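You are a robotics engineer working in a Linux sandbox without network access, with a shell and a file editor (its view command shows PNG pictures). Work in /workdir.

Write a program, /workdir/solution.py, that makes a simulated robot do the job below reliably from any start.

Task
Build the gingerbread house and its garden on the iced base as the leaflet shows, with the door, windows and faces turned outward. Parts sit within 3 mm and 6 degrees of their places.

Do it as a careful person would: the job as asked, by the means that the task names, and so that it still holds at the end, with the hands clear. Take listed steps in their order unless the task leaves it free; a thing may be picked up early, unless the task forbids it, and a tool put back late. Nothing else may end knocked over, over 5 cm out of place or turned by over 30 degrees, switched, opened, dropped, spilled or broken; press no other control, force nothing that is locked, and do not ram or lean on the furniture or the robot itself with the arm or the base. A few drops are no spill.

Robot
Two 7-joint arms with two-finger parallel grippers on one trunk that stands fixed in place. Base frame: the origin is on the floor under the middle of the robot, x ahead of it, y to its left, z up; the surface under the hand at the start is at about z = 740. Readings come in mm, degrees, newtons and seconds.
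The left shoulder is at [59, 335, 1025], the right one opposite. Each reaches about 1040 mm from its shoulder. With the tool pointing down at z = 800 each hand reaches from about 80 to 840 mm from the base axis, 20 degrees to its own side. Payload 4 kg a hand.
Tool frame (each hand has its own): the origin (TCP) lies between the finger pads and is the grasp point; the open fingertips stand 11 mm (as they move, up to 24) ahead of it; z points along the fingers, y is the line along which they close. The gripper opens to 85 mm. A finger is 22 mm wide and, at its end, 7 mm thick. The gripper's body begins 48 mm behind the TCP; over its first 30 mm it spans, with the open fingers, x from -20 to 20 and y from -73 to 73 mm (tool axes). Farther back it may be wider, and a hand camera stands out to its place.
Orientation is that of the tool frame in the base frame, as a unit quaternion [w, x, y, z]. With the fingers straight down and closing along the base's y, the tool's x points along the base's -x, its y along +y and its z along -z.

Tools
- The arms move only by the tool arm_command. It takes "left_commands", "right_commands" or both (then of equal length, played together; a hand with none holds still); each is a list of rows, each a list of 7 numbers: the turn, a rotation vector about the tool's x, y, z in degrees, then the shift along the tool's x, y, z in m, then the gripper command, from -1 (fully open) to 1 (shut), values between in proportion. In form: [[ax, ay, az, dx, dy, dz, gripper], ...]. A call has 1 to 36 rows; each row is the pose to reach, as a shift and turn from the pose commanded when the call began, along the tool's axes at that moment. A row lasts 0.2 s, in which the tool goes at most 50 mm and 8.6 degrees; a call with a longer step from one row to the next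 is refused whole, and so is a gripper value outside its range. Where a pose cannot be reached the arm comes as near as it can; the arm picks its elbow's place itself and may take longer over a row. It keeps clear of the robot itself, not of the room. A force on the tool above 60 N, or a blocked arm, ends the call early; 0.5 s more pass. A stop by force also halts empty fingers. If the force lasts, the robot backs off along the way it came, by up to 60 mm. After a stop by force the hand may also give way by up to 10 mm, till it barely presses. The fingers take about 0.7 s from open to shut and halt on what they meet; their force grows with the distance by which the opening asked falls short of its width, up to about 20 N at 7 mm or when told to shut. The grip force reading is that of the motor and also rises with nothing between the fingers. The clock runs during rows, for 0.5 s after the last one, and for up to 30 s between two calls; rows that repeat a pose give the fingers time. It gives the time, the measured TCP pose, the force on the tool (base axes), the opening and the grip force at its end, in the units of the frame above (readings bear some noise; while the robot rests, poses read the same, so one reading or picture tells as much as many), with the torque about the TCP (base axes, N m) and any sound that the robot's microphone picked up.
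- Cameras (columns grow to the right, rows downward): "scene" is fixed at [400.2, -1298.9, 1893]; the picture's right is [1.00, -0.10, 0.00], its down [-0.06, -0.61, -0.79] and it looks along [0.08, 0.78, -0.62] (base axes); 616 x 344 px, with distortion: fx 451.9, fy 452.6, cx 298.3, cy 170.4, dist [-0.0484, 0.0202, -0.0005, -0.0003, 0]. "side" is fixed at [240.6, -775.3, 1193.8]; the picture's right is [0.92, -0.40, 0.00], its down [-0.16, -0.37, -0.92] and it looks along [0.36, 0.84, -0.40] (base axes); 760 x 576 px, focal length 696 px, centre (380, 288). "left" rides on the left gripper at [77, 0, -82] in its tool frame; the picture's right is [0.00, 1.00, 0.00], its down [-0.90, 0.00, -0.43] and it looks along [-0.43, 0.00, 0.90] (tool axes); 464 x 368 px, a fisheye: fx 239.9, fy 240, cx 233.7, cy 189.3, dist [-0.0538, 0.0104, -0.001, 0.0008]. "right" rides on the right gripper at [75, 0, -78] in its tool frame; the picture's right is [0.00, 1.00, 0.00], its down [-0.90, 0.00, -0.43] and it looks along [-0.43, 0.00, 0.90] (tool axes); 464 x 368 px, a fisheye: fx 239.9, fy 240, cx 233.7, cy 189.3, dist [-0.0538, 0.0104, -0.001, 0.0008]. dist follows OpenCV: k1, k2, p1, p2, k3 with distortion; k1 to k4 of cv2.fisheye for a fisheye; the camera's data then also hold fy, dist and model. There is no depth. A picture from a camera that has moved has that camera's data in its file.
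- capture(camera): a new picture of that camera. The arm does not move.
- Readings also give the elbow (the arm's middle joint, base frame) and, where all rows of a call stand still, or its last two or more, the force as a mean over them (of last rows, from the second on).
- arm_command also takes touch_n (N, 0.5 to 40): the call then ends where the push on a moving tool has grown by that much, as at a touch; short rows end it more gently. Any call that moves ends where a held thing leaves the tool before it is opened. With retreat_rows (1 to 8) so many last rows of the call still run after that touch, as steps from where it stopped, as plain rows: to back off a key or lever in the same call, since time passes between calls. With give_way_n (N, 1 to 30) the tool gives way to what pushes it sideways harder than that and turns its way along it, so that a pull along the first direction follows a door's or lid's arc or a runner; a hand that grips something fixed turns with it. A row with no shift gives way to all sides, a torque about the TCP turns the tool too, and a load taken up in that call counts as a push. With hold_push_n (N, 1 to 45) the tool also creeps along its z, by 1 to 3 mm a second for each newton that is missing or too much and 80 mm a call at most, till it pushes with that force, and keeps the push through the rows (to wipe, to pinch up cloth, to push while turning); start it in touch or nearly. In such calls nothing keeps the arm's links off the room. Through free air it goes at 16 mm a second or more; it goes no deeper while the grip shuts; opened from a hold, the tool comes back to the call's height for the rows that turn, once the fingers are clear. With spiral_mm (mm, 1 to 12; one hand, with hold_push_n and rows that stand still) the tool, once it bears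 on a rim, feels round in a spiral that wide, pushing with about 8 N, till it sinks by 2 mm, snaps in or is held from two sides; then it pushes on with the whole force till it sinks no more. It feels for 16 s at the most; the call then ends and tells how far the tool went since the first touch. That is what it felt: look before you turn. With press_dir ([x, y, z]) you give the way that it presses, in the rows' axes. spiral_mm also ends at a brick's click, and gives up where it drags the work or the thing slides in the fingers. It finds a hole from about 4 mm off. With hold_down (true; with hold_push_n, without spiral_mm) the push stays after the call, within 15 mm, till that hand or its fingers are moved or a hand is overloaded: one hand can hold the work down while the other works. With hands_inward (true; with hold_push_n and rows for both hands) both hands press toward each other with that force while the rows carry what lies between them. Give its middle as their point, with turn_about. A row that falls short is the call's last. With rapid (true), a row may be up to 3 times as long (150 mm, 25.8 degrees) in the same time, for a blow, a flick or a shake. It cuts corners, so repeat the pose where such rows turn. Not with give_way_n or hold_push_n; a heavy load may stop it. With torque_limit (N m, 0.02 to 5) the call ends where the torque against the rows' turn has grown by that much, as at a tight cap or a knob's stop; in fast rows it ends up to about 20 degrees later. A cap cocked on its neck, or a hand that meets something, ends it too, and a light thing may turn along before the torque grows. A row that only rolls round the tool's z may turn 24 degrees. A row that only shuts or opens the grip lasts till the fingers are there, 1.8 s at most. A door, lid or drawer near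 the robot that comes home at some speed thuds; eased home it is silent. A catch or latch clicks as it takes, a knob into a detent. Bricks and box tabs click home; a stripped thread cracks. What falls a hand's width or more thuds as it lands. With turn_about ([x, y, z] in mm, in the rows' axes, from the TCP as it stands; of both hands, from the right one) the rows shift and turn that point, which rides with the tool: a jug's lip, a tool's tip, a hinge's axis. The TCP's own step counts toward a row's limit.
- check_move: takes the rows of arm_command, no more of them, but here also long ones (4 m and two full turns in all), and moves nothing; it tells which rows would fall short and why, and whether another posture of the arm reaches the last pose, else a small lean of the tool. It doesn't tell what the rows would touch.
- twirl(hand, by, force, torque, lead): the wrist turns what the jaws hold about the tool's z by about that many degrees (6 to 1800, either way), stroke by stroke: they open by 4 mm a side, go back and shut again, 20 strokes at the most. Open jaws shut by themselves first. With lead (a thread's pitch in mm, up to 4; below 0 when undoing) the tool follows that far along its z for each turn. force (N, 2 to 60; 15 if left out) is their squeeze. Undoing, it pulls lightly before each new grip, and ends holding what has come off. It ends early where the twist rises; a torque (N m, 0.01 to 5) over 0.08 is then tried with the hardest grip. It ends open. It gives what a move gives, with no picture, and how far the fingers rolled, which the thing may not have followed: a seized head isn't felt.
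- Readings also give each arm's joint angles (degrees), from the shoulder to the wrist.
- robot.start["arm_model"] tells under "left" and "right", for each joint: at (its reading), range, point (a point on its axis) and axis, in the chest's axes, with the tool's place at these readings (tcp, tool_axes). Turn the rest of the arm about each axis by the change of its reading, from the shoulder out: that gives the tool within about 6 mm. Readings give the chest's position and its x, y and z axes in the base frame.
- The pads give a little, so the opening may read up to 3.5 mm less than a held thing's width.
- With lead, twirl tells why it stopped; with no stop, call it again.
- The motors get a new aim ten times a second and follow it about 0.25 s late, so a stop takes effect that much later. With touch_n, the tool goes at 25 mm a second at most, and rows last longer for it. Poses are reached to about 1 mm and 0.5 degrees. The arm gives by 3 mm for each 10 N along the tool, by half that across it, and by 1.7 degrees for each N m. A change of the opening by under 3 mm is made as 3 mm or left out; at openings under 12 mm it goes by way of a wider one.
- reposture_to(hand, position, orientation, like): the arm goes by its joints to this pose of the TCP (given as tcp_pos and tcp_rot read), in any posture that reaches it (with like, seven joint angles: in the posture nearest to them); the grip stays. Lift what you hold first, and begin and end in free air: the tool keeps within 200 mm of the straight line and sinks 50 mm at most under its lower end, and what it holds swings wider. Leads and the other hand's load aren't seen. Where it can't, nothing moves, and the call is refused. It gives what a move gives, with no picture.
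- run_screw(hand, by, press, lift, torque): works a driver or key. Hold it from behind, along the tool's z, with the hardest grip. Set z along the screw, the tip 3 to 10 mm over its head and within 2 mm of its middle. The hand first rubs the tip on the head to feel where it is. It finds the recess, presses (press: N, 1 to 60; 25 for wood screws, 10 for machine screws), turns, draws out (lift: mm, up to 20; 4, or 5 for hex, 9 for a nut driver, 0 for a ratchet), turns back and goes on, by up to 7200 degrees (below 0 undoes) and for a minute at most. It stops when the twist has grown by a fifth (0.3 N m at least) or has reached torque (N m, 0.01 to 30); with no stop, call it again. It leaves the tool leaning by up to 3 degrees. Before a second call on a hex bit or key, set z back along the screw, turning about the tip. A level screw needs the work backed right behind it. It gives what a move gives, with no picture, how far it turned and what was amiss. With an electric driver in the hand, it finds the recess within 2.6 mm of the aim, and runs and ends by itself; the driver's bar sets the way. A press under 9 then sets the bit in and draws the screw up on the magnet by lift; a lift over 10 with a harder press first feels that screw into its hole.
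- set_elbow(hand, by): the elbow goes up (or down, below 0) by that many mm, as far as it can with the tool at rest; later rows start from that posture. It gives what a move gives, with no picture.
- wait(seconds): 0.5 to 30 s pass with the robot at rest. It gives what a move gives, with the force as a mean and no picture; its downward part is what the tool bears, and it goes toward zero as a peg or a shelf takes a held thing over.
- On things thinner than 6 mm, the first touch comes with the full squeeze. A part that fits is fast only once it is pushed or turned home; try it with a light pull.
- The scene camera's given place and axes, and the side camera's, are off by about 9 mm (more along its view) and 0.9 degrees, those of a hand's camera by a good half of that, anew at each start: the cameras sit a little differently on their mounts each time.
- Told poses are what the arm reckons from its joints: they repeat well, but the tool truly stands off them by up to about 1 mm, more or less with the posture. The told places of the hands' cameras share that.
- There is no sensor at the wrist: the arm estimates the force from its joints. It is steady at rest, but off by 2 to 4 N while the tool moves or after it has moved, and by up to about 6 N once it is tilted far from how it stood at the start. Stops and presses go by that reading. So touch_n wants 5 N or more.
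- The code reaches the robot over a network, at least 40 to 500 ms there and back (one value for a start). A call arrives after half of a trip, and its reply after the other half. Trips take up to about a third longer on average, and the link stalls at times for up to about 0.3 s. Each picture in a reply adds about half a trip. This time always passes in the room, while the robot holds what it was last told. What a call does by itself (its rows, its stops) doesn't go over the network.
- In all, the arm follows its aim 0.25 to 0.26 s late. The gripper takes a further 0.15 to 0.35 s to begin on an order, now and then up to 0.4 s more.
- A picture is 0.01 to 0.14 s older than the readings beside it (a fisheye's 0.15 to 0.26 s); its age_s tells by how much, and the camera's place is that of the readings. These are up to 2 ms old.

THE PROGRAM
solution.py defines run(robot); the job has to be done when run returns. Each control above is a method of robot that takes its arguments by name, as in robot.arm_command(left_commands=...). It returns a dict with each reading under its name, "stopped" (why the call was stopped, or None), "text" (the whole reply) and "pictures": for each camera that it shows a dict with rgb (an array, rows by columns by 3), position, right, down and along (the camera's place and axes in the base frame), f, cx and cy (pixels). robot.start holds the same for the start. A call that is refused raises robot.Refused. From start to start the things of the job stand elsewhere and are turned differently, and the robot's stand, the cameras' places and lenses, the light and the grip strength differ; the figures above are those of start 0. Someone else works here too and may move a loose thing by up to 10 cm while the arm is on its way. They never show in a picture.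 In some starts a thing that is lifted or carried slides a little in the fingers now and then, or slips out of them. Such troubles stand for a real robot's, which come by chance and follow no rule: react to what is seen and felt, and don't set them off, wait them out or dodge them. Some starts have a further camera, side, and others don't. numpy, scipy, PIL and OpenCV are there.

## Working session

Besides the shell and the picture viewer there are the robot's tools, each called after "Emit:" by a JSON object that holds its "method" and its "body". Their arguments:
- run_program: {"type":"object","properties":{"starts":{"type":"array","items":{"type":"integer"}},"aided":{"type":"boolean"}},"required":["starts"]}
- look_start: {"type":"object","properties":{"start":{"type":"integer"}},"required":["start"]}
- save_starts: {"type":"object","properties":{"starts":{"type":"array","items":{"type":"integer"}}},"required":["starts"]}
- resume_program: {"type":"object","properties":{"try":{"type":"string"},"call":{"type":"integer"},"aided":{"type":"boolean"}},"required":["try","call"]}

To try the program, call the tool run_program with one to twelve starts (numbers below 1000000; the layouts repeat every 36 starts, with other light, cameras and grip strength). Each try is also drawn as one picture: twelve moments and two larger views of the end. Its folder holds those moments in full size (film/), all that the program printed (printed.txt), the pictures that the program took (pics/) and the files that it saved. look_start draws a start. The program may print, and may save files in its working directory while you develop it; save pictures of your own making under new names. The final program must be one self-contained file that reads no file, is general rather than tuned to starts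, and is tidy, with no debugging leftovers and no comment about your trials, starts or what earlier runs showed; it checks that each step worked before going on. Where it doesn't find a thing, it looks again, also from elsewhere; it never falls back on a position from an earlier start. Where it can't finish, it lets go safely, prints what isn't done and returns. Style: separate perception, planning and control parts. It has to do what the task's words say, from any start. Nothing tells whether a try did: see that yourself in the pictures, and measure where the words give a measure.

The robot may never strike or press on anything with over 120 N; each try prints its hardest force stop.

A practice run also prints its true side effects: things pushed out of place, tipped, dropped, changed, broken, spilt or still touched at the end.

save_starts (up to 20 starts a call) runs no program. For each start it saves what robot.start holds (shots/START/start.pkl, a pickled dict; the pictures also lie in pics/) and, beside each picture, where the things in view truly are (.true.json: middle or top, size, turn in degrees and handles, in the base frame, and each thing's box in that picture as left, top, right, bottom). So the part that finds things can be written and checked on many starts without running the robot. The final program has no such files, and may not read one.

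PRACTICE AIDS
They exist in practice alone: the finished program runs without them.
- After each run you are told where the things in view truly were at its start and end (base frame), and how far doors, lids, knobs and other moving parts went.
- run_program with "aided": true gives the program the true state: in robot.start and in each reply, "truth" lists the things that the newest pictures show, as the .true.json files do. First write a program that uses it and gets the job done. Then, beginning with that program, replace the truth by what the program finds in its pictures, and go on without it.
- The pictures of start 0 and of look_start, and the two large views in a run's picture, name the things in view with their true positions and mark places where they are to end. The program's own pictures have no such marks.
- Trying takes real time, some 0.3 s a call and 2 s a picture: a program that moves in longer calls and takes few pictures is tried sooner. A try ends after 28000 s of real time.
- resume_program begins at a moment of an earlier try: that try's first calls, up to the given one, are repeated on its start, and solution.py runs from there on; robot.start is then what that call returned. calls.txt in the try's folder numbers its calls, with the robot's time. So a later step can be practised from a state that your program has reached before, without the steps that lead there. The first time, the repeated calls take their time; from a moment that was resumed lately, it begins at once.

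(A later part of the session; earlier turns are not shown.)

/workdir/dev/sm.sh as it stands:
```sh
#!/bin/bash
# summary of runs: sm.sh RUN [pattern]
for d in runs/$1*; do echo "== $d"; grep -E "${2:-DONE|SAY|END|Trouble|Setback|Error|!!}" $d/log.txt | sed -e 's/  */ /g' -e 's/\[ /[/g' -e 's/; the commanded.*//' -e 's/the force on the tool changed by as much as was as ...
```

Emit:
{"method": "run_program", "body": {"starts": [108,112,120,123,125,126,127,128], "aided": true}}

```text
start 108: the program ran to its end; ended at 1220 s after 471 calls; force stops 0; side effects: none; picture: runs/061_start108/film.png
truly, at the start (base frame, mm): iced gingerbread base middle [510.0, 38.0, 755.0], turned 178.0 degrees; gingerbread wall middle [612.0, 354.0, 783.0], turned -87.0 degrees; gingerbread wall middle [660.0, 357.0, 783.0], turned -87.0 degrees; gingerbread door gable middle [708.0, 359.0, 813.0], turned -87.0 degrees; gingerbread window gable middle [755.0, 362.0, 813.0], turned -87.0 degrees; gingerbread fence middle [620.0, -184.0, 770.0], turned -93.0 degrees; gingerbread fence middle [614.0, -288.0, 770.0], turned -93.0 degrees; gingerbread man middle [686.0, -169.0, 787.0], turned -93.0 degrees; snowman cookie middle [682.0, -244.0, 781.0], turned -93.0 degrees; forked tree cookie middle [750.0, -191.0, 790.0], turned -93.0 degrees; pointed tree cookie middle [744.0, -295.0, 794.0], turned -93.0 degrees; gingerbread roof middle [371.0, 241.0, 753.0], turned 89.0 degrees; candy cane middle [658.0, -323.0, 784.0], turned -93.0 degrees; gingerbread roof middle [403.0, -272.0, 753.0], turned -164.0 degrees; candy cane middle [698.0, -325.0, 784.0], turned -93.0 degrees; candle holder middle [547.0, -595.0, 766.0], turned -90.0 degrees
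truly, at the end (base frame, mm): iced gingerbread base middle [490.0, 8.0, 748.0], turned 177.0 degrees; gingerbread wall middle [469.0, -25.0, 793.0], turned -93.0 degrees; gingerbread wall middle [569.0, -32.0, 793.0], turned 87.0 degrees; gingerbread door gable middle [522.0, 21.0, 811.0], turned 177.0 degrees; gingerbread window gable middle [516.0, -79.0, 811.0], turned -3.0 degrees; gingerbread fence middle [388.0, 106.0, 768.0], turned 176.0 degrees; gingerbread fence middle [604.0, 93.0, 768.0], turned 177.0 degrees; gingerbread man middle [455.0, 82.0, 785.0], turned 177.0 degrees; snowman cookie middle [388.0, 49.0, 779.0], turned 177.0 degrees; forked tree cookie middle [383.0, -36.0, 788.0], turned 177.0 degrees; pointed tree cookie middle [383.0, -36.0, 804.0], turned -93.0 degrees; gingerbread roof middle [568.0, -31.0, 854.0], turned -3.0 degrees; candy cane middle [658.0, -324.0, 783.0], turned -93.0 degrees; gingerbread roof middle [470.0, -26.0, 854.0], turned 177.0 degrees; candy cane middle [565.0, 84.0, 782.0], turned -3.0 degrees; peppermint stick middle [519.0, -23.0, 884.0], turned -3.0 degrees
Setback: the right arm falls short.
Setback: the peppermint stick has moved.
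Setback: the peppermint stick has moved.
Setback: the peppermint stick has moved.
The peppermint stick could not be confirmed in its place.
Setback: the right cane is out of reach.
Setback: the right cane is out of reach.
Setback: the right cane is out of reach.
Setback: the right cane is out of reach.
Setback: the right cane is out of reach.
Setback: the right cane is out of reach.
Stopped: the right cane is out of reach. Not done: right cane.

start 112: the program ran to its end; ended at 1128 s after 437 calls; force stops 0; side effects: none; picture: runs/061_start112/film.png
truly, at the start (base frame, mm): iced gingerbread base middle [507.0, 30.0, 754.0], turned -178.0 degrees; gingerbread wall middle [657.0, 327.0, 783.0], turned -86.0 degrees; gingerbread wall middle [705.0, 330.0, 783.0], turned -86.0 degrees; gingerbread door gable middle [753.0, 334.0, 813.0], turned -86.0 degrees; gingerbread window gable middle [801.0, 337.0, 813.0], turned -86.0 degrees; gingerbread fence middle [640.0, -193.0, 770.0], turned -75.0 degrees; gingerbread fence middle [667.0, -293.0, 770.0], turned -75.0 degrees; gingerbread man middle [698.0, -159.0, 787.0], turned -75.0 degrees; snowman cookie middle [717.0, -231.0, 781.0], turned -75.0 degrees; forked tree cookie middle [766.0, -160.0, 790.0], turned -75.0 degrees; pointed tree cookie middle [792.0, -260.0, 794.0], turned -75.0 degrees; gingerbread roof middle [498.0, 423.0, 753.0], turned -111.0 degrees; candy cane middle [718.0, -313.0, 784.0], turned -75.0 degrees; gingerbread roof middle [485.0, -286.0, 753.0], turned 145.0 degrees; candy cane middle [757.0, -303.0, 784.0], turned -75.0 degrees; peppermint stick middle [481.0, 162.0, 745.0], turned 153.0 degrees
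truly, at the end (base frame, mm): iced gingerbread base middle [538.0, 28.0, 748.0], turned -178.0 degrees; gingerbread wall middle [519.0, -7.0, 793.0], turned -88.0 degrees; gingerbread wall middle [620.0, -5.0, 793.0], turned 92.0 degrees; gingerbread door gable middle [567.0, 44.0, 811.0], turned -179.0 degrees; gingerbread window gable middle [571.0, -56.0, 811.0], turned 2.0 degrees; gingerbread fence middle [643.0, 124.0, 768.0], turned -179.0 degrees; gingerbread fence middle [427.0, 117.0, 768.0], turned -178.0 degrees; gingerbread man middle [496.0, 99.0, 785.0], turned -178.0 degrees; snowman cookie middle [432.0, 61.0, 779.0], turned -178.0 degrees; forked tree cookie middle [435.0, -25.0, 788.0], turned -178.0 degrees; pointed tree cookie middle [435.0, -25.0, 804.0], turned -88.0 degrees; gingerbread roof middle [618.0, -5.0, 854.0], turned 2.0 degrees; candy cane middle [537.0, 108.0, 782.0], turned -178.0 degrees; gingerbread roof middle [520.0, -7.0, 854.0], turned -178.0 degrees; candy cane middle [606.0, 110.0, 782.0], turned 3.0 degrees; peppermint stick middle [569.0, -6.0, 884.0], turned 2.0 degrees

start 120: the program ran to its end; ended at 428 s after 150 calls; force stops 0; side effects: none; picture: runs/061_start120/film.png
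truly, at the start (base frame, mm): iced gingerbread base middle [554.0, 72.0, 756.0], turned -99.0 degrees; gingerbread wall middle [598.0, 386.0, 783.0], turned -92.0 degrees; gingerbread wall middle [646.0, 384.0, 783.0], turned -92.0 degrees; gingerbread door gable middle [694.0, 382.0, 813.0], turned -92.0 degrees; gingerbread window gable middle [742.0, 381.0, 813.0], turned -92.0 degrees; gingerbread fence middle [618.0, -200.0, 770.0], turned -83.0 degrees; gingerbread fence middle [631.0, -304.0, 770.0], turned -83.0 degrees; gingerbread man middle [680.0, -175.0, 787.0], turned -83.0 degrees; snowman cookie middle [690.0, -249.0, 781.0], turned -83.0 degrees; forked tree cookie middle [747.0, -184.0, 790.0], turned -83.0 degrees; pointed tree cookie middle [760.0, -288.0, 794.0], turned -83.0 degrees; gingerbread roof middle [434.0, 357.0, 753.0], turned -101.0 degrees; candy cane middle [679.0, -330.0, 784.0], turned -83.0 degrees; gingerbread roof middle [417.0, -205.0, 753.0], turned -88.0 degrees; candy cane middle [719.0, -325.0, 784.0], turned -83.0 degrees; wall cookie rack middle [670.0, 371.0, 749.0], turned -92.0 degrees
truly, at the end (base frame, mm): iced gingerbread base middle [613.0, 36.0, 755.0], turned -95.0 degrees; gingerbread wall middle [598.0, 386.0, 783.0], turned -92.0 degrees; gingerbread wall middle [646.0, 384.0, 783.0], turned -92.0 degrees; gingerbread door gable middle [694.0, 382.0, 813.0], turned -92.0 degrees; gingerbread window gable middle [742.0, 381.0, 813.0], turned -92.0 degrees; gingerbread fence middle [618.0, -200.0, 770.0], turned -83.0 degrees; gingerbread fence middle [631.0, -304.0, 770.0], turned -83.0 degrees; gingerbread man middle [680.0, -175.0, 787.0], turned -83.0 degrees; snowman cookie middle [690.0,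 -249.0, 781.0], turned -83.0 degrees; forked tree cookie middle [747.0, -184.0, 790.0], turned -83.0 degrees; pointed tree cookie middle [760.0, -288.0, 794.0], turned -83.0 degrees; gingerbread roof middle [434.0, 357.0, 753.0], turned -101.0 degrees; candy cane middle [679.0, -330.0, 784.0], turned -83.0 degrees; gingerbread roof middle [417.0, -205.0, 753.0], turned -88.0 degrees; candy cane middle [719.0, -325.0, 784.0], turned -83.0 degrees; peppermint stick middle [694.0, 7.0, 745.0], turned 105.0 degrees
Stopped: the base was not found. Not done: door gable, window gable, right wall, left wall, right roof, left roof, gingerbread man, snowman, forked tree, peppermint stick, right fence, left fence, pointed tree, right cane, left cane.

start 123: the program ran to its end; ended at 790 s after 327 calls; force stops 0; side effects: none; picture: runs/061_start123/film.png
truly, at the start (base frame, mm): iced gingerbread base middle [533.0, 75.0, 748.0], turned 4.0 degrees; gingerbread wall middle [602.0, 369.0, 783.0], turned -89.0 degrees; gingerbread wall middle [650.0, 371.0, 783.0], turned -89.0 degrees; gingerbread door gable middle [698.0, 372.0, 813.0], turned -89.0 degrees; gingerbread window gable middle [746.0, 373.0, 813.0], turned -89.0 degrees; gingerbread fence middle [632.0, -203.0, 770.0], turned -90.0 degrees; gingerbread fence middle [632.0, -307.0, 770.0], turned -90.0 degrees; gingerbread man middle [697.0, -185.0, 787.0], turned -90.0 degrees; snowman cookie middle [697.0, -260.0, 781.0], turned -90.0 degrees; forked tree cookie middle [762.0, -203.0, 790.0], turned -90.0 degrees; pointed tree cookie middle [762.0, -307.0, 794.0], turned -90.0 degrees; gingerbread roof middle [493.0, 337.0, 753.0], turned 176.0 degrees; candy cane middle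 [677.0, -339.0, 784.0], turned -90.0 degrees; gingerbread roof middle [473.0, -226.0, 753.0], turned 127.0 degrees; candy cane middle [717.0, -339.0, 784.0], turned -90.0 degrees; peppermint stick middle [559.0, 115.0, 761.0], turned -55.0 degrees
truly, at the end (base frame, mm): iced gingerbread base middle [533.0, 75.0, 748.0], turned 4.0 degrees; gingerbread wall middle [451.0, 104.0, 793.0], turned -86.0 degrees; gingerbread wall middle [549.0, 112.0, 793.0], turned 94.0 degrees; gingerbread door gable middle [503.0, 58.0, 811.0], turned 4.0 degrees; gingerbread window gable middle [497.0, 158.0, 811.0], turned -176.0 degrees; gingerbread fence middle [431.0, -24.0, 768.0], turned 4.0 degrees; gingerbread fence middle [647.0, -10.0, 768.0], turned 4.0 degrees; gingerbread man middle [577.0, 6.0, 785.0], turned 4.0 degrees; snowman cookie middle [640.0, 47.0, 779.0], turned 4.0 degrees; forked tree cookie middle [634.0, 132.0, 788.0], turned 4.0 degrees; pointed tree cookie middle [633.0, 131.0, 804.0], turned 94.0 degrees; gingerbread roof middle [549.0, 111.0, 854.0], turned 4.0 degrees; candy cane middle [536.0, -4.0, 782.0], turned 3.0 degrees; gingerbread roof middle [451.0, 105.0, 854.0], turned -176.0 degrees; candy cane middle [468.0, -9.0, 782.0], turned -178.0 degrees; peppermint stick middle [500.0, 107.0, 883.0], turned -176.0 degrees
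Setback: the first roof slipped out of the hand.

start 125: the program ran to its end; ended at 327 s after 119 calls; force stops 0; side effects: none; picture: runs/061_start125/film.png
truly, at the start (base frame, mm): iced gingerbread base middle [455.0, 25.0, 755.0], turned 167.0 degrees; gingerbread wall middle [620.0, 383.0, 783.0], turned -88.0 degrees; gingerbread wall middle [668.0, 385.0, 783.0], turned -88.0 degrees; gingerbread door gable middle [716.0, 387.0, 813.0], turned -88.0 degrees; gingerbread window gable middle [764.0, 390.0, 813.0], turned -88.0 degrees; gingerbread fence middle [642.0, -264.0, 770.0], turned -74.0 degrees; gingerbread fence middle [670.0, -364.0, 770.0], turned -74.0 degrees; gingerbread man middle [699.0, -229.0, 787.0], turned -74.0 degrees; snowman cookie middle [720.0, -301.0, 781.0], turned -74.0 degrees; forked tree cookie middle [767.0, -228.0, 790.0], turned -74.0 degrees; pointed tree cookie middle [795.0, -328.0, 794.0], turned -74.0 degrees; gingerbread roof middle [482.0, 386.0, 753.0], turned -121.0 degrees; candy cane middle [723.0, -383.0, 784.0], turned -74.0 degrees; gingerbread roof middle [402.0, -226.0, 753.0], turned -80.0 degrees; candy cane middle [761.0, -372.0, 784.0], turned -74.0 degrees; garden cookie rack middle [719.0, -296.0, 749.0], turned -74.0 degrees
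truly, at the end (base frame, mm): iced gingerbread base middle [452.0, 88.0, 756.0], turned 166.0 degrees; gingerbread wall middle [620.0, 383.0, 783.0], turned -88.0 degrees; gingerbread wall middle [668.0, 385.0, 783.0], turned -88.0 degrees; gingerbread door gable middle [716.0, 387.0, 813.0], turned -88.0 degrees; gingerbread window gable middle [764.0, 390.0, 813.0], turned -88.0 degrees; gingerbread fence middle [642.0, -264.0, 770.0], turned -74.0 degrees; gingerbread fence middle [670.0, -364.0, 770.0], turned -74.0 degrees; gingerbread man middle [699.0, -229.0, 787.0], turned -74.0 degrees; snowman cookie middle [720.0, -301.0, 781.0], turned -74.0 degrees; forked tree cookie middle [767.0, -228.0, 790.0], turned -74.0 degrees; pointed tree cookie middle [795.0, -328.0, 794.0], turned -74.0 degrees; gingerbread roof middle [482.0, 386.0, 753.0], turned -121.0 degrees; candy cane middle [723.0, -383.0, 784.0], turned -74.0 degrees; gingerbread roof middle [402.0, -226.0, 753.0], turned -80.0 degrees; candy cane middle [761.0, -372.0, 784.0], turned -74.0 degrees
Setback: the right arm falls short.
Stopped: the base was not found. Not done: door gable, window gable, right wall, left wall, right roof, left roof, gingerbread man, snowman, forked tree, peppermint stick, right fence, left fence, pointed tree, right cane, left cane.

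start 126: the program ran to its end; ended at 865 s after 351 calls; force stops 0; side effects: none; picture: runs/061_start126/film.png
truly, at the start (base frame, mm): iced gingerbread base middle [620.0, 22.0, 748.0], turned -95.0 degrees; gingerbread wall middle [663.0, 321.0, 783.0], turned -95.0 degrees; gingerbread wall middle [711.0, 317.0, 783.0], turned -95.0 degrees; gingerbread door gable middle [759.0, 314.0, 813.0], turned -95.0 degrees; gingerbread window gable middle [806.0, 310.0, 813.0], turned -95.0 degrees; gingerbread fence middle [670.0, -209.0, 770.0], turned -98.0 degrees; gingerbread fence middle [655.0, -312.0, 770.0], turned -98.0 degrees; gingerbread man middle [737.0, -201.0, 787.0], turned -98.0 degrees; snowman cookie middle [726.0, -275.0, 781.0], turned -98.0 degrees; forked tree cookie middle [798.0, -228.0, 790.0], turned -98.0 degrees; pointed tree cookie middle [784.0, -330.0, 794.0], turned -98.0 degrees; gingerbread roof middle [458.0, 333.0, 753.0], turned -122.0 degrees; candy cane middle [695.0, -351.0, 784.0], turned -98.0 degrees; gingerbread roof middle [446.0, -252.0, 753.0], turned 99.0 degrees; candy cane middle [735.0, -356.0, 784.0], turned -98.0 degrees; peppermint stick middle [612.0, 183.0, 762.0], turned 120.0 degrees
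truly, at the end (base frame, mm): iced gingerbread base middle [620.0, 22.0, 748.0], turned -95.0 degrees; gingerbread wall middle [653.0, -1.0, 793.0], turned -5.0 degrees; gingerbread wall middle [663.0, 99.0, 793.0], turned 175.0 degrees; gingerbread door gable middle [608.0, 53.0, 811.0], turned -95.0 degrees; gingerbread window gable middle [707.0, 45.0, 811.0], turned 85.0 degrees; gingerbread fence middle [520.0, -78.0, 768.0], turned -95.0 degrees; gingerbread fence middle [538.0, 137.0, 768.0], turned -95.0 degrees; gingerbread man middle [545.0, -12.0, 785.0], turned -95.0 degrees; snowman cookie middle [576.0, -80.0, 779.0], turned -94.0 degrees; forked tree cookie middle [662.0, -87.0, 788.0], turned -95.0 degrees; pointed tree cookie middle [662.0, -87.0, 804.0], turned -5.0 degrees; gingerbread roof middle [654.0, 0.0, 854.0], turned -95.0 degrees; candy cane middle [546.0, 99.0, 782.0], turned 87.0 degrees; gingerbread roof middle [662.0, 98.0, 854.0], turned 85.0 degrees; candy cane middle [541.0, 30.0, 782.0], turned -97.0 degrees; peppermint stick middle [659.0, 49.0, 884.0], turned 85.0 degrees
Setback: the hand missed the second roof.
Setback: the second roof was not in its place.

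start 127: the program ran to its end; ended at 819 s after 352 calls; force stops 0; side effects: none; picture: runs/061_start127/film.png
truly, at the start (base frame, mm): iced gingerbread base middle [441.0, 45.0, 748.0], turned 16.0 degrees; gingerbread wall middle [567.0, 396.0, 783.0], turned -92.0 degrees; gingerbread wall middle [615.0, 394.0, 783.0], turned -92.0 degrees; gingerbread door gable middle [663.0, 392.0, 813.0], turned -92.0 degrees; gingerbread window gable middle [711.0, 390.0, 813.0], turned -92.0 degrees; gingerbread fence middle [674.0, -233.0, 770.0], turned -93.0 degrees; gingerbread fence middle [668.0, -336.0, 770.0], turned -93.0 degrees; gingerbread man middle [740.0, -218.0, 787.0], turned -93.0 degrees; snowman cookie middle [735.0, -293.0, 781.0], turned -93.0 degrees; forked tree cookie middle [804.0, -240.0, 790.0], turned -93.0 degrees; pointed tree cookie middle [798.0, -344.0, 794.0], turned -93.0 degrees; gingerbread roof middle [394.0, 332.0, 753.0], turned -93.0 degrees; candy cane middle [711.0, -372.0, 784.0], turned -93.0 degrees; gingerbread roof middle [426.0, -252.0, 753.0], turned -133.0 degrees; candy cane middle [751.0, -374.0, 784.0], turned -93.0 degrees; peppermint stick middle [637.0, 177.0, 745.0], turned -113.0 degrees
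truly, at the end (base frame, mm): iced gingerbread base middle [441.0, 45.0, 748.0], turned 16.0 degrees; gingerbread wall middle [354.0, 56.0, 793.0], turned -74.0 degrees; gingerbread wall middle [450.0, 85.0, 793.0], turned 106.0 degrees; gingerbread door gable middle [416.0, 23.0, 811.0], turned 17.0 degrees; gingerbread window gable middle [388.0, 119.0, 811.0], turned -163.0 degrees; gingerbread fence middle [570.0, -13.0, 768.0], turned 16.0 degrees; gingerbread fence middle [363.0, -73.0, 768.0], turned 16.0 degrees; gingerbread man middle [499.0, -13.0, 785.0], turned 16.0 degrees; snowman cookie middle [551.0, 41.0, 779.0], turned 16.0 degrees; forked tree cookie middle [527.0, 123.0, 788.0], turned 16.0 degrees; pointed tree cookie middle [527.0, 123.0, 804.0], turned -73.0 degrees; gingerbread roof middle [355.0, 57.0, 854.0], turned -164.0 degrees; candy cane middle [461.0, -30.0, 782.0], turned 13.0 degrees; gingerbread roof middle [449.0, 84.0, 854.0], turned 16.0 degrees; candy cane middle [395.0, -52.0, 782.0], turned -161.0 degrees; peppermint stick middle [402.0, 71.0, 884.0], turned -164.0 degrees
Setback: the peppermint stick has moved.
Setback: the hand touched something at the peppermint stick.
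Setback: the peppermint stick was not in its place.

start 128: the program ran to its end; ended at 1106 s after 462 calls; force stops 0; side effects: none; picture: runs/061_start128/film.png
truly, at the start (base frame, mm): iced gingerbread base middle [469.0, 29.0, 755.0], turned -176.0 degrees; gingerbread wall middle [625.0, 292.0, 783.0], turned -90.0 degrees; gingerbread wall middle [673.0, 292.0, 783.0], turned -90.0 degrees; gingerbread door gable middle [721.0, 292.0, 813.0], turned -90.0 degrees; gingerbread window gable middle [769.0, 292.0, 813.0], turned -90.0 degrees; gingerbread fence middle [632.0, -253.0, 770.0], turned -90.0 degrees; gingerbread fence middle [632.0, -357.0, 770.0], turned -90.0 degrees; gingerbread man middle [697.0, -235.0, 787.0], turned -90.0 degrees; snowman cookie middle [697.0, -310.0, 781.0], turned -90.0 degrees; forked tree cookie middle [762.0, -253.0, 790.0], turned -90.0 degrees; pointed tree cookie middle [762.0, -357.0, 794.0], turned -90.0 degrees; gingerbread roof middle [411.0, 217.0, 753.0], turned 90.0 degrees; candy cane middle [677.0, -389.0, 784.0], turned -90.0 degrees; gingerbread roof middle [478.0, -287.0, 753.0], turned -68.0 degrees; candy cane middle [717.0, -389.0, 784.0], turned -90.0 degrees; peppermint stick middle [541.0, -44.0, 745.0], turned -178.0 degrees
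truly, at the end (base frame, mm): iced gingerbread base middle [439.0, -57.0, 748.0], turned -177.0 degrees; gingerbread wall middle [420.0, -93.0, 793.0], turned -87.0 degrees; gingerbread wall middle [520.0, -87.0, 793.0], turned 93.0 degrees; gingerbread door gable middle [468.0, -40.0, 811.0], turned -177.0 degrees; gingerbread window gable middle [473.0, -140.0, 811.0], turned 3.0 degrees; gingerbread fence middle [326.0, 30.0, 768.0], turned -177.0 degrees; gingerbread fence middle [541.0, 41.0, 768.0], turned -177.0 degrees; gingerbread man middle [395.0, 13.0, 785.0], turned -177.0 degrees; snowman cookie middle [332.0, -28.0, 779.0], turned -177.0 degrees; forked tree cookie middle [337.0, -112.0, 788.0], turned -177.0 degrees; pointed tree cookie middle [338.0, -111.0, 804.0], turned -87.0 degrees; gingerbread roof middle [519.0, -88.0, 854.0], turned 3.0 degrees; candy cane middle [436.0, 24.0, 782.0], turned -178.0 degrees; gingerbread roof middle [421.0, -93.0, 854.0], turned -177.0 degrees; candy cane middle [505.0, 26.0, 782.0], turned 4.0 degrees; peppermint stick middle [470.0, -91.0, 884.0], turned 3.0 degrees
Setback: the left arm falls short.
Setback: the left roof does not sit in its place.
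```

```bash
cd /workdir; for s in 120 125; do echo == $s; grep -E "PUSH|heaved|trapped|SAY|locate base|cal |!!" runs/061_start$s/log.txt | sed -e 's/array//g' -e 's/  */ /g' | cut -c1-170; done; for s in 108 125 128; do echo == $s; grep -B4 "falls short" runs/061_start$s/log.txt | sed -e 's/  */ /g' | cut -c1-200; done
```

```text
== 120
 locate base True [554.12 76.18 764.7 ] -98.4 2.2 
 cal False [0.97 0.93 1. 0.95 0.98 0.91 0.98 0.95 0.93 0.93 0.42 0.7 ] [553.47 73.37 763.14] -99.0 2.62 
 cal False [0.97 0.93 1. 0.95 0.98 0.91 0.98 0.95 0.93 0.93 0.42 0.7 ] [553.47 73.38 763.14] -99.0 2.62 
 trapped None []
PUSH call 27 ({'left': ([580., 239., 763., -0., -0., -99.]), 'right': ([527., -92., 768., -0., -0., -99.])}, ([-143., 63., 0.]))
 heaved 37 [(([437. , 291.46, 763.56]), [-1.7, 5.6, -0.2]), (([385.82, -20.34, 763.83]), [0.7, -7.5, -3.0])]
 locate base True [408.58 134.48 758.56] -97.7 2.4 
 cal False [0.97 0.94 0.99 0.94 0.98 0.94 0.97 0.93 0.92 0.91 0.61 0.69] [408.46 132.7 760.18] -97.43 2.61 
 cal False [0.97 0.94 0.99 0.94 0.98 0.94 0.97 0.93 0.92 0.91 0.61 0.69] [408.46 132.7 760.18] -97.43 2.61 
 trapped (([577.17, 48.57, 745. ]), 9.9) [([575.0, 47.0, 745.0], 102.0)]
PUSH call 68 ({'right': ([282., 149., 754., 0., -0., 173.])}, ([190., -25., 0.]))
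 locate base True [600.12 106.32 762.31] -97.4 1.5 
 cal False [0.97 0.95 0.98 0.95 0.97 0.92 0.97 0.96 0.94 0.92 0.26 0.62] [599.64 106.82 762.41] -97.47 1.97 
 cal False [0.97 0.95 0.98 0.95 0.97 0.92 0.97 0.96 0.94 0.92 0.26 0.62] [599.64 106.82 762.41] -97.47 1.97 
 trapped (([693.72, 42.85, 745. ]), 16.2) [([687.0, 40.0, 745.0], 105.0)]
PUSH call 104 ({'left': ([597., 272., 768., 25., -29., 80.])}, ([ 2., -72., 0.]))
 locate base False [601.55 35.3 762.41] -97.5 2.0 
 locate base False [601.55 35.3 762.41] -97.5 2.0 
 locate base False [601.55 35.3 762.41] -97.5 2.0 
 locate base False [601.55 35.3 762.41] -97.5 2.0 
 locate base False [601.55 35.3 762.41] -97.5 2.0 
 locate base False [601.55 35.3 762.41] -97.5 2.0 
 locate base False [601.55 35.3 762.41] -97.5 2.0 
 locate base False [601.55 35.3 762.41] -97.5 2.0 
 locate base False [601.55 35.3 762.41] -97.5 2.0 
 locate base False [601.55 35.3 762.41] -97.5 2.0 
 locate base False [601.55 35.3 762.41] -97.5 2.0 
 locate base False [601.55 35.3 762.41] -97.5 2.0 
 locate base False [601.55 35.3 762.41] -97.5 2.0 
SAY Stopped: the base was not found. Not done: door gable, window gable, right wall, left wall, right roof, left roof, gingerbread man, snowman, forked tree, peppermint s
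== 125
 locate base True [450.89 28.23 767.44] 166.7 3.3 
 cal False [0.97 0.97 0.97 0.94 0.98 0.97 0.99 0.97 0.95 0.97 0.83 0.83] [454.21 25.07 762.33] 166.74 3.62 
 cal False [0.97 0.97 0.97 0.94 0.98 0.97 0.99 0.97 0.95 0.97 0.83 0.83] [454.22 25.07 762.33] 166.74 3.62 
 trapped None []
PUSH call 27 ({'left': ([484., 149., 768., 0., -0., 77.]), 'right': ([ 425., -99., 754., -0., -0., -103.])}, ([132., -59., 0.]))
 heaved 38 [(([612.73, 81.55, 763.36]), [1.6, 8.8, 1.7]), (([ 559.89, -147.39, 752.8 ]), [-1.5, -9.0, -0.3])]
SAY Setback: the right arm falls short.
 locate base True [588.14 -23.72 760.64] 165.7 2.1 
 cal False [0.97 0.98 0.98 0.92 0.97 0.97 0.97 0.95 0.92 0.98 0.77 0.74] [588.15 -22.89 760.48] 165.7 2.1 
 cal False [0.97 0.98 0.98 0.92 0.97 0.97 0.97 0.95 0.92 0.98 0.77 0.74] [588.15 -22.88 760.48] 165.7 2.1 
 trapped (([423.7 , 102.69, 745. ]), 148.9) [([424.0, 101.0, 745.0], 61.0)]
PUSH call 71 ({'right': ([ 738., -117., 758., 0., -0., 166.])}, ([-135., 119., 0.]))
 locate base False [453.74 95.21 760.48] 165.7 2.1 
 locate base False [453.74 95.21 760.48] 165.7 2.1 
 locate base False [453.74 95.21 760.48] 165.7 2.1 
 locate base False [453.74 95.21 760.48] 165.7 2.1 
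 locate base False [453.74 95.21 760.48] 165.7 2.1 
 locate base False [453.74 95.21 760.48] 165.7 2.1 
 locate base False [453.74 95.21 760.48] 165.7 2.1 
 locate base False [453.74 95.21 760.48] 165.7 2.1 
 locate base False [453.74 95.21 760.48] 165.7 2.1 
 locate base False [453.74 95.21 760.48] 165.7 2.1 
 locate base False [453.74 95.21 760.48] 165.7 2.1 
 locate base False [453.74 95.21 760.48] 165.7 2.1 
 locate base False [453.74 95.21 760.48] 165.7 2.1 
SAY Stopped: the base was not found. Not done: door gable, window gable, right wall, left wall, right roof, left roof, gingerbread man, snowman, forked tree, peppermint s
== 108
 move 172 left [ 440. 620. 1070.] err [ 3.26 1.17 3.32 0.26 0.6 -0. ] F [-0.7, -0.1, -0.5] w 85.1 0.0 j [-68 32 -54 72 24 88 132] tw 140 t 477.2 
 move 173 left [ 440. 620. 1070.] err [ 0.5 -0.55 -0.07 -0.2 0.04 -0. ] F [-0.4, -0.8, -1.4] w 85.1 0.0 j [-67 32 -53 71 25 88 132] tw 140 t 478.2 
 move 174 right [473.32 -40.29 909.18] err [-0.75 3.07 -1.13 -0.28 -0.06 0.05] F [-0.6, -0.6, 1.9] w 85.1 0.0 j [-11 42 -62 101 38 45 104] tw -130 t 480.6 
 move 175 right [473.32 -40.29 909.18] err [-0.26 2.63 -1.5 -0.26 0.06 0.07] F [-0.5, -0.3, 1.8] w 85.1 0.0 j [-11 42 -62 101 38 45 104] tw -130 t 481.6 
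SAY Setback: the right arm falls short.
== 125
 move 41 left [ 500. 210. 1160.] err [ 3.22 -2.12 -0.97 0.77 -0.03 0.08] F [-1.4, 0.5, 1.2] w 85.3 0.0 j [-17 31 -65 60 28 104 133] tw 145 t 119.8 
 move 42 left [ 500. 210. 1160.] err [ 0.04 -0.73 0.34 0.05 0.26 0.08] F [0.3, 0.6, 1.8] w 85.3 0.0 j [-16 31 -64 59 28 105 134] tw 145 t 120.9 
 move 43 right [ 500. -210. 1160.] err [ 1.94 2.78 -1.38 -0.28 -0.19 0.03] F [-0.7, 1.2, 0.0] w 85.3 0.1 j [-17 32 -70 59 31 105 131] tw -145 t 124.9 
 move 44 right [ 500. -210. 1160.] err [ 0.95 2.94 -1.28 -0.27 -0.08 0.03] F [-0.9, 1.0, -0.1] w 85.3 0.1 j [-17 33 -69 59 32 105 131] tw -145 t 126.0 
SAY Setback: the right arm falls short.
== 128
 locate second roof True [410.09 217.23 737.39] 89.8 0.2 true ead roof [ 0.78 -0.84 3.61] dyaw 0.2 tilt 0
 locate leaflet True [822.13 -11.76 740.11] -89.9 0.0 
 move 123 left [ 440. 620. 1070.] err [ 2.24 -0.57 4.78 0.24 0.78 -0.12] F [-0.6, -0.5, 0.6] w 85.1 0.0 j [-69 34 -58 72 27 89 130] tw 140 t 345.9 
 move 124 left [ 440. 620. 1070.] err [ 0.85 -0.47 2.89 0.2 0.21 0.04] F [-1.4, -0.2, -0.5] w 85.1 0.1 j [-69 33 -58 72 28 89 130] tw 140 t 346.9 
SAY Setback: the left arm falls short.
```

```bash
cd /workdir && grep -E "PUSH|trapped|SAY|PICK (pep|.*cane)|stick|SPIN|DONE.*(cane|stick)|cal " runs/061_start108/log.txt | sed -e 's/array//g' -e 's/  */ /g' | cut -c1-190
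```

```text
 cal False [0.95 0.97 0.96 0.88 0.97 0.85 0.93 0.9 0.87 0.89 0.05 0.41] [508.68 38.17 761.34] 177.59 3.86 
 cal False [0.95 0.97 0.96 0.88 0.97 0.85 0.93 0.9 0.88 0.88 0.05 0.42] [508.67 38.16 761.33] 177.58 3.86 
 trapped None []
PUSH call 32 ({'left': ([514., 166., 767., 0., -0., 88.]), 'right': ([503., -89., 757., -0., -0., -92.])}, ([106., -22., 0.]))
 cal False [0.96 0.96 0.96 0.91 0.95 0.82 0.94 0.88 0.85 0.85 0. 0.46] [611.52 5.05 758.43] 178.39 3.11 
 cal False [0.96 0.96 0.96 0.91 0.95 0.82 0.94 0.88 0.85 0.85 0. 0.46] [611.53 5.05 758.43] 178.39 3.12 
 trapped (([482.99, 85.72, 745. ]), 163.0) [([487.0, 89.0, 745.0], -102.0)]
PUSH call 78 ({'left': ([ 608., -122., 757., -9., 10., 88.])}, ([ 3., 108., 0.]))
 cal False [0.82 0.9 0.95 0.91 0.95 0.79 0.95 0.89 0.89 0.9 0. 0.11] [634.93 121.29 761.25] 167.91 2.63 
 cal False [0.82 0.9 0.95 0.91 0.95 0.8 0.95 0.89 0.89 0.9 0. 0.11] [634.94 121.28 761.25] 167.91 2.63 
 trapped (([502.4 , 151.09, 745. ]), 159.8) [([502.0, 153.0, 745.0], -104.0)]
PUSH call 117 ({'left': ([716., 230., 769., 24., -29., 75.])}, ([-38., -47., 0.]))
 cal False [0.93 0.97 0.97 0.91 0.95 0.83 0.91 0.87 0.91 0.92 0. 0.25] [621.64 56.96 761.4 ] 178.37 2.64 
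 cal False [0.93 0.97 0.97 0.91 0.95 0.83 0.91 0.87 0.91 0.92 0. 0.25] [621.63 56.97 761.4 ] 178.37 2.64 
 trapped (([489.02, 116.56, 745. ]), 166.4) [([492.0, 115.0, 745.0], -103.0)]
PUSH call 155 ({'left': ([625., 185., 760., 0., -0., 88.]), 'right': ([618., -71., 759., -0., -0., -92.])}, ([-132., -59., 0.]))
SAY Setback: the right arm falls short.
 cal False [0.92 0.97 0.94 0.9 0.94 0.8 0.94 0.85 0.88 0.91 0. 0.53] [489.13 7.5 753.81] 176.71 0.13 
 cal True [0.92 0.96 0.94 0.91 0.86 0.79 0.94 0.84 0.87 0.91 0. 0.53] [489.69 7.84 755.99] 176.64 0.0 
 stick (([505.99, 198.77, 745. ]), 25.0, 0.0)
PICK peppermint stick left call 205 cost 7.1 lean 0 hold [ 62.07 -0. 22.75 18.82 0. 179.01] cpu 161
 stick (([489.42, 191.63, 745. ]), -156.4, 0.0)
SAY Setback: the peppermint stick has moved.
PICK peppermint stick left call 207 cost 7.1 lean 0 hold [ 62.07 -0. 22.75 18.82 0. 179.01] cpu 171
 stick (([490.06, 191.86, 745. ]), -156.5, 0.0)
 measured False peppermint stick true nt stick [ 6.12 0.58 -0.56] dyaw -0.9 tilt 77
PICK peppermint stick right call 378 cost 7.7 lean 0 hold [-62.07 0. 22.75 0. -12. 0. ] cpu 271
 stick (([740.25, 24.59, 745. ]), 89.9, 0.0)
SAY Setback: the peppermint stick has moved.
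PICK peppermint stick left call 380 cost 6.5 lean 0 hold [37.07 0. 22.75 0. 12. 0. ] cpu 272
 stick (([739.8, 5.2, 745. ]), 90.1, 0.0)
SAY Setback: the peppermint stick has moved.
PICK peppermint stick left call 383 cost 7.7 lean 0 hold [ 62.07 -0. 22.75 18.82 0. 179.01] cpu 272
 stick (([738.98, 0.73, 745. ]), -90.4, 0.0)
PUT peppermint stick call 391
 measured True peppermint stick true nt stick [ 6.35 -0.35 0.86] dyaw -0.6 tilt 81
 measured True peppermint stick true nt stick [ 0.98 -0.81 1.21] dyaw 0.0 tilt 77
 DONE peppermint stick est err [ 5.75 0.1 -0. 0. -0. 0.34] true nt stick [ 6.75 -0.71 1.21] dyaw 0.4 tilt 77
SAY The peppermint stick could not be confirmed in its place.
PICK rear cane right call 451 cost 0.0 lean 0 hold [ 10.2 0. 68.6 -0. -0. -90. ] cpu 314
 DONE left cane est err [ 0.15 -0.03 -0.03 0.59 4.52 1.38] true ndy cane [ 2.07 0.31 -1.2 ] dyaw 0.4 tilt 5
SAY Setback: the right cane is out of reach.
SAY Setback: the right cane is out of reach.
SAY Setback: the right cane is out of reach.
SAY Setback: the right cane is out of reach.
SAY Setback: the right cane is out of reach.
SAY Setback: the right cane is out of reach.
SAY Stopped: the right cane is out of reach. Not done: right cane.
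```

```bash
cd /workdir && W=170 dev/sm.sh 061 "SPIN|DONE.*(cane|stick)|measured.*stick" ; cat dev/t80.py dev/t87.py
```

```text
== runs/061_start108
 measured False peppermint stick true nt stick [6.12 0.58 -0.56] dyaw -0.9 tilt 77
 measured True peppermint stick true nt stick [6.35 -0.35 0.86] dyaw -0.6 tilt 81
 measured True peppermint stick true nt stick [0.98 -0.81 1.21] dyaw 0.0 tilt 77
 DONE peppermint stick est err [5.75 0.1 -0. 0. -0. 0.34] true nt stick [6.75 -0.71 1.21] dyaw 0.4 tilt 77
 DONE left cane est err [0.15 -0.03 -0.03 0.59 4.52 1.38] true ndy cane [2.07 0.31 -1.2 ] dyaw 0.4 tilt 5
== runs/061_start112
 measured False peppermint stick true nt stick [1.54 -1.7 0.3 ] dyaw -0.1 tilt 5
 measured True peppermint stick true nt stick [-0.27 -0.34 -0.13] dyaw 0.1 tilt 9
 measured True peppermint stick true nt stick [-0.85 -0.05 1.22] dyaw -0.1 tilt 14
 DONE peppermint stick est err [0.75 0.06 -0.01 -0. -0. 0.4 ] true nt stick [-0.1 -0. 1.21] dyaw 0.3 tilt 14
 DONE left cane est err [0.12 -0.11 -0.01 1.57 4.43 0.63] true ndy cane [2. 0.04 -1.2 ] dyaw 1.4 tilt 5
SPIN front cane -90
 DONE right cane est err [0.18 0.07 -0.01 -1.93 4.6 -2.37] true ndy cane [2.35 0.01 -1.19] dyaw 0.3 tilt 5
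== runs/061_start120
== runs/061_start123
 measured False peppermint stick true nt stick [2.11 1.53 0.32] dyaw 0.2 tilt 11
 measured True peppermint stick true nt stick [0.38 0.17 0.96] dyaw 0.0 tilt 5
 measured True peppermint stick true nt stick [0.98 -0.24 0.22] dyaw 0.5 tilt 2
 DONE peppermint stick est err [0. -0.65 -0.01 0. -0. -0.17] true nt stick [0.96 -0.87 0.21] dyaw 0.3 tilt 2
 DONE left cane est err [0.19 -0.02 -0.02 0.23 4.54 0.59] true ndy cane [1.7 -0.12 -1.2 ] dyaw -1.5 tilt 5
SPIN front cane 90
 DONE right cane est err [0.15 0.03 -0.02 -0.91 4.32 1. ] true ndy cane [1.99 0.96 -1.2 ] dyaw -0.4 tilt 5
== runs/061_start125
== runs/061_start126
 measured False peppermint stick true nt stick [0.04 -0.45 0.16] dyaw -0.0 tilt 7
 measured True peppermint stick true nt stick [0.81 -0.56 -0.4 ] dyaw -0.2 tilt 7
 measured True peppermint stick true nt stick [0.43 -0.18 1.21] dyaw -0.3 tilt 5
 DONE peppermint stick est err [1.25 0.26 -0.01 0. -0. -0.04] true nt stick [1.66 0.11 1.2 ] dyaw -0.3 tilt 5
 DONE left cane est err [0.11 -0.02 -0.03 -0.76 4.7 2.44] true ndy cane [2.36 0.08 -1.21] dyaw 1.7 tilt 5
SPIN rear cane -90
 DONE right cane est err [0.17 0.05 -0.02 -1.4 4.85 -2.66] true ndy cane [2.27 0.61 -1.2 ] dyaw -2.2 tilt 5
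SPIN rear cane 2.6
 DONE right cane est err [0.18 0.06 -0.02 -1.49 4.67 -3.47] true ndy cane [2.27 0.61 -1.2 ] dyaw -2.2 tilt 5
SPIN rear cane 3.4
 DONE right cane est err [0.18 0.05 -0.02 -1.31 4.75 -3.3 ] true ndy cane [2.27 0.61 -1.2 ] dyaw -2.2 tilt 5
SPIN rear cane 3.3
 DONE right cane est err [0.17 0.05 -0.02 -1.32 4.75 -2.98] true ndy cane [2.27 0.61 -1.2 ] dyaw -2.2 tilt 5
== runs/061_start127
 measured False peppermint stick true nt stick [0.72 -0.81 -0.13] dyaw -0.0 tilt 3
 measured True peppermint stick true nt stick [-0.04 -1.19 0.33] dyaw 0.0 tilt 9
 measured True peppermint stick true nt stick [-0.31 -1.07 1.22] dyaw -0.5 tilt 13
 DONE peppermint stick est err [-0.5 0.83 -0.01 0. 0. 0.35] true nt stick [-0.78 -0.28 1.21] dyaw -0.1 tilt 13
 DONE left cane est err [0.17 0.01 -0.02 -0.65 4.91 -2.99] true ndy cane [2.31 -0.33 -1.21] dyaw 0.1 tilt 5
SPIN rear cane 3.0
 DONE left cane est err [0.14 -0.02 -0.01 -0.5 4.53 -0.43] true ndy cane [2.59 0.63 -1.21] dyaw 3.1 tilt 5
SPIN front cane -90
 DONE right cane est err [0.18 0.16 -0.03 -3.16 5.37 1.49] true ndy cane [2.39 2.39 -1.2 ] dyaw -2.9 tilt 6
== runs/061_start128
 measured False peppermint stick true nt stick [-1.74 -1.15 0.27] dyaw 0.8 tilt 97
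 measured True peppermint stick true nt stick [-0.61 0.27 0.62] dyaw 0.4 tilt 101
 measured True peppermint stick true nt stick [-0.95 -0.15 1.22] dyaw 0.5 tilt 102
 DONE peppermint stick est err [0.5 -0.59 -0.01 -0. -0. -0.43] true nt stick [-0.44 -0.74 1.21] dyaw 0.0 tilt 102
 DONE left cane est err [0.2 -0.07 -0.01 1.45 4.65 1.22] true ndy cane [1.77 -0.4 -1.2 ] dyaw 1.1 tilt 5
SPIN front cane -90
 DONE right cane est err [0.2 0. -0.01 0.14 5.06 -0.98] true ndy cane [2.65 -1.05 -1.2 ] dyaw -0.9 tilt 5
"""stick crops with believed (cyan) and true (yellow) axis ends: t80 run:tag ..."""
from dev.rv import *
import sys
ims=[]
for a in sys.argv[1:]:
    r,tag=a.split(':')
    b,v,tr=load('%s/v%03d.pkl'%(glob.glob('runs/%s*'%r)[0],int(tag)))
    S=3
    im=up(v.rgb.astype(np.uint8),S)
    st=b.stick
    def mark(p,c):
        q=(v.project(p)+0.5)*S
        cv2.circle(im,tuple(int(x) for x in q),3,c,-1)
    for p in stick_axis(st.pose,1,2): mark(p,(0,255,255))
    T=[t for t in tr if 'stick' in t['name']]
    if T:
        t=T[0]; print(t)
        for s in (-1,1): mark(np.array(t['centre'])+s*75*st.pose[:3,0],(255,255,0))
    c=(v.project(st.pose[:3,3])*S).astype(int)
    x0=int(np.clip(c[0]-400,0,464*S-800)); y0=int(np.clip(c[1]-400,0,368*S-800))
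    im=np.ascontiguousarray(im[y0:y0+800,x0:x0+800]); cv2.putText(im,a,(5,25),0,0.8,(255,255,0),2); ims.append(im)
sv('a',grid(ims,2))
"""find_stick on logged views that hold the stick in truth"""
from dev.rv import *
import sys
for a in sys.argv[1:]:
    r,tag=a.split(':'); b,v,tr=load('%s/v%03d.pkl'%(glob.glob('runs/%s*'%r)[0],int(tag)))
    p=find_stick(b.scene,[v]); T=[t for t in tr if 'stick' in t['name']]
    print(a,None if p is None else (p[:3,3],round(heading(p),1),round(slant(p),1)),T and (T[0]['centre'],T[0]['yaw']-90,T[0]['foot_top_z']))
```

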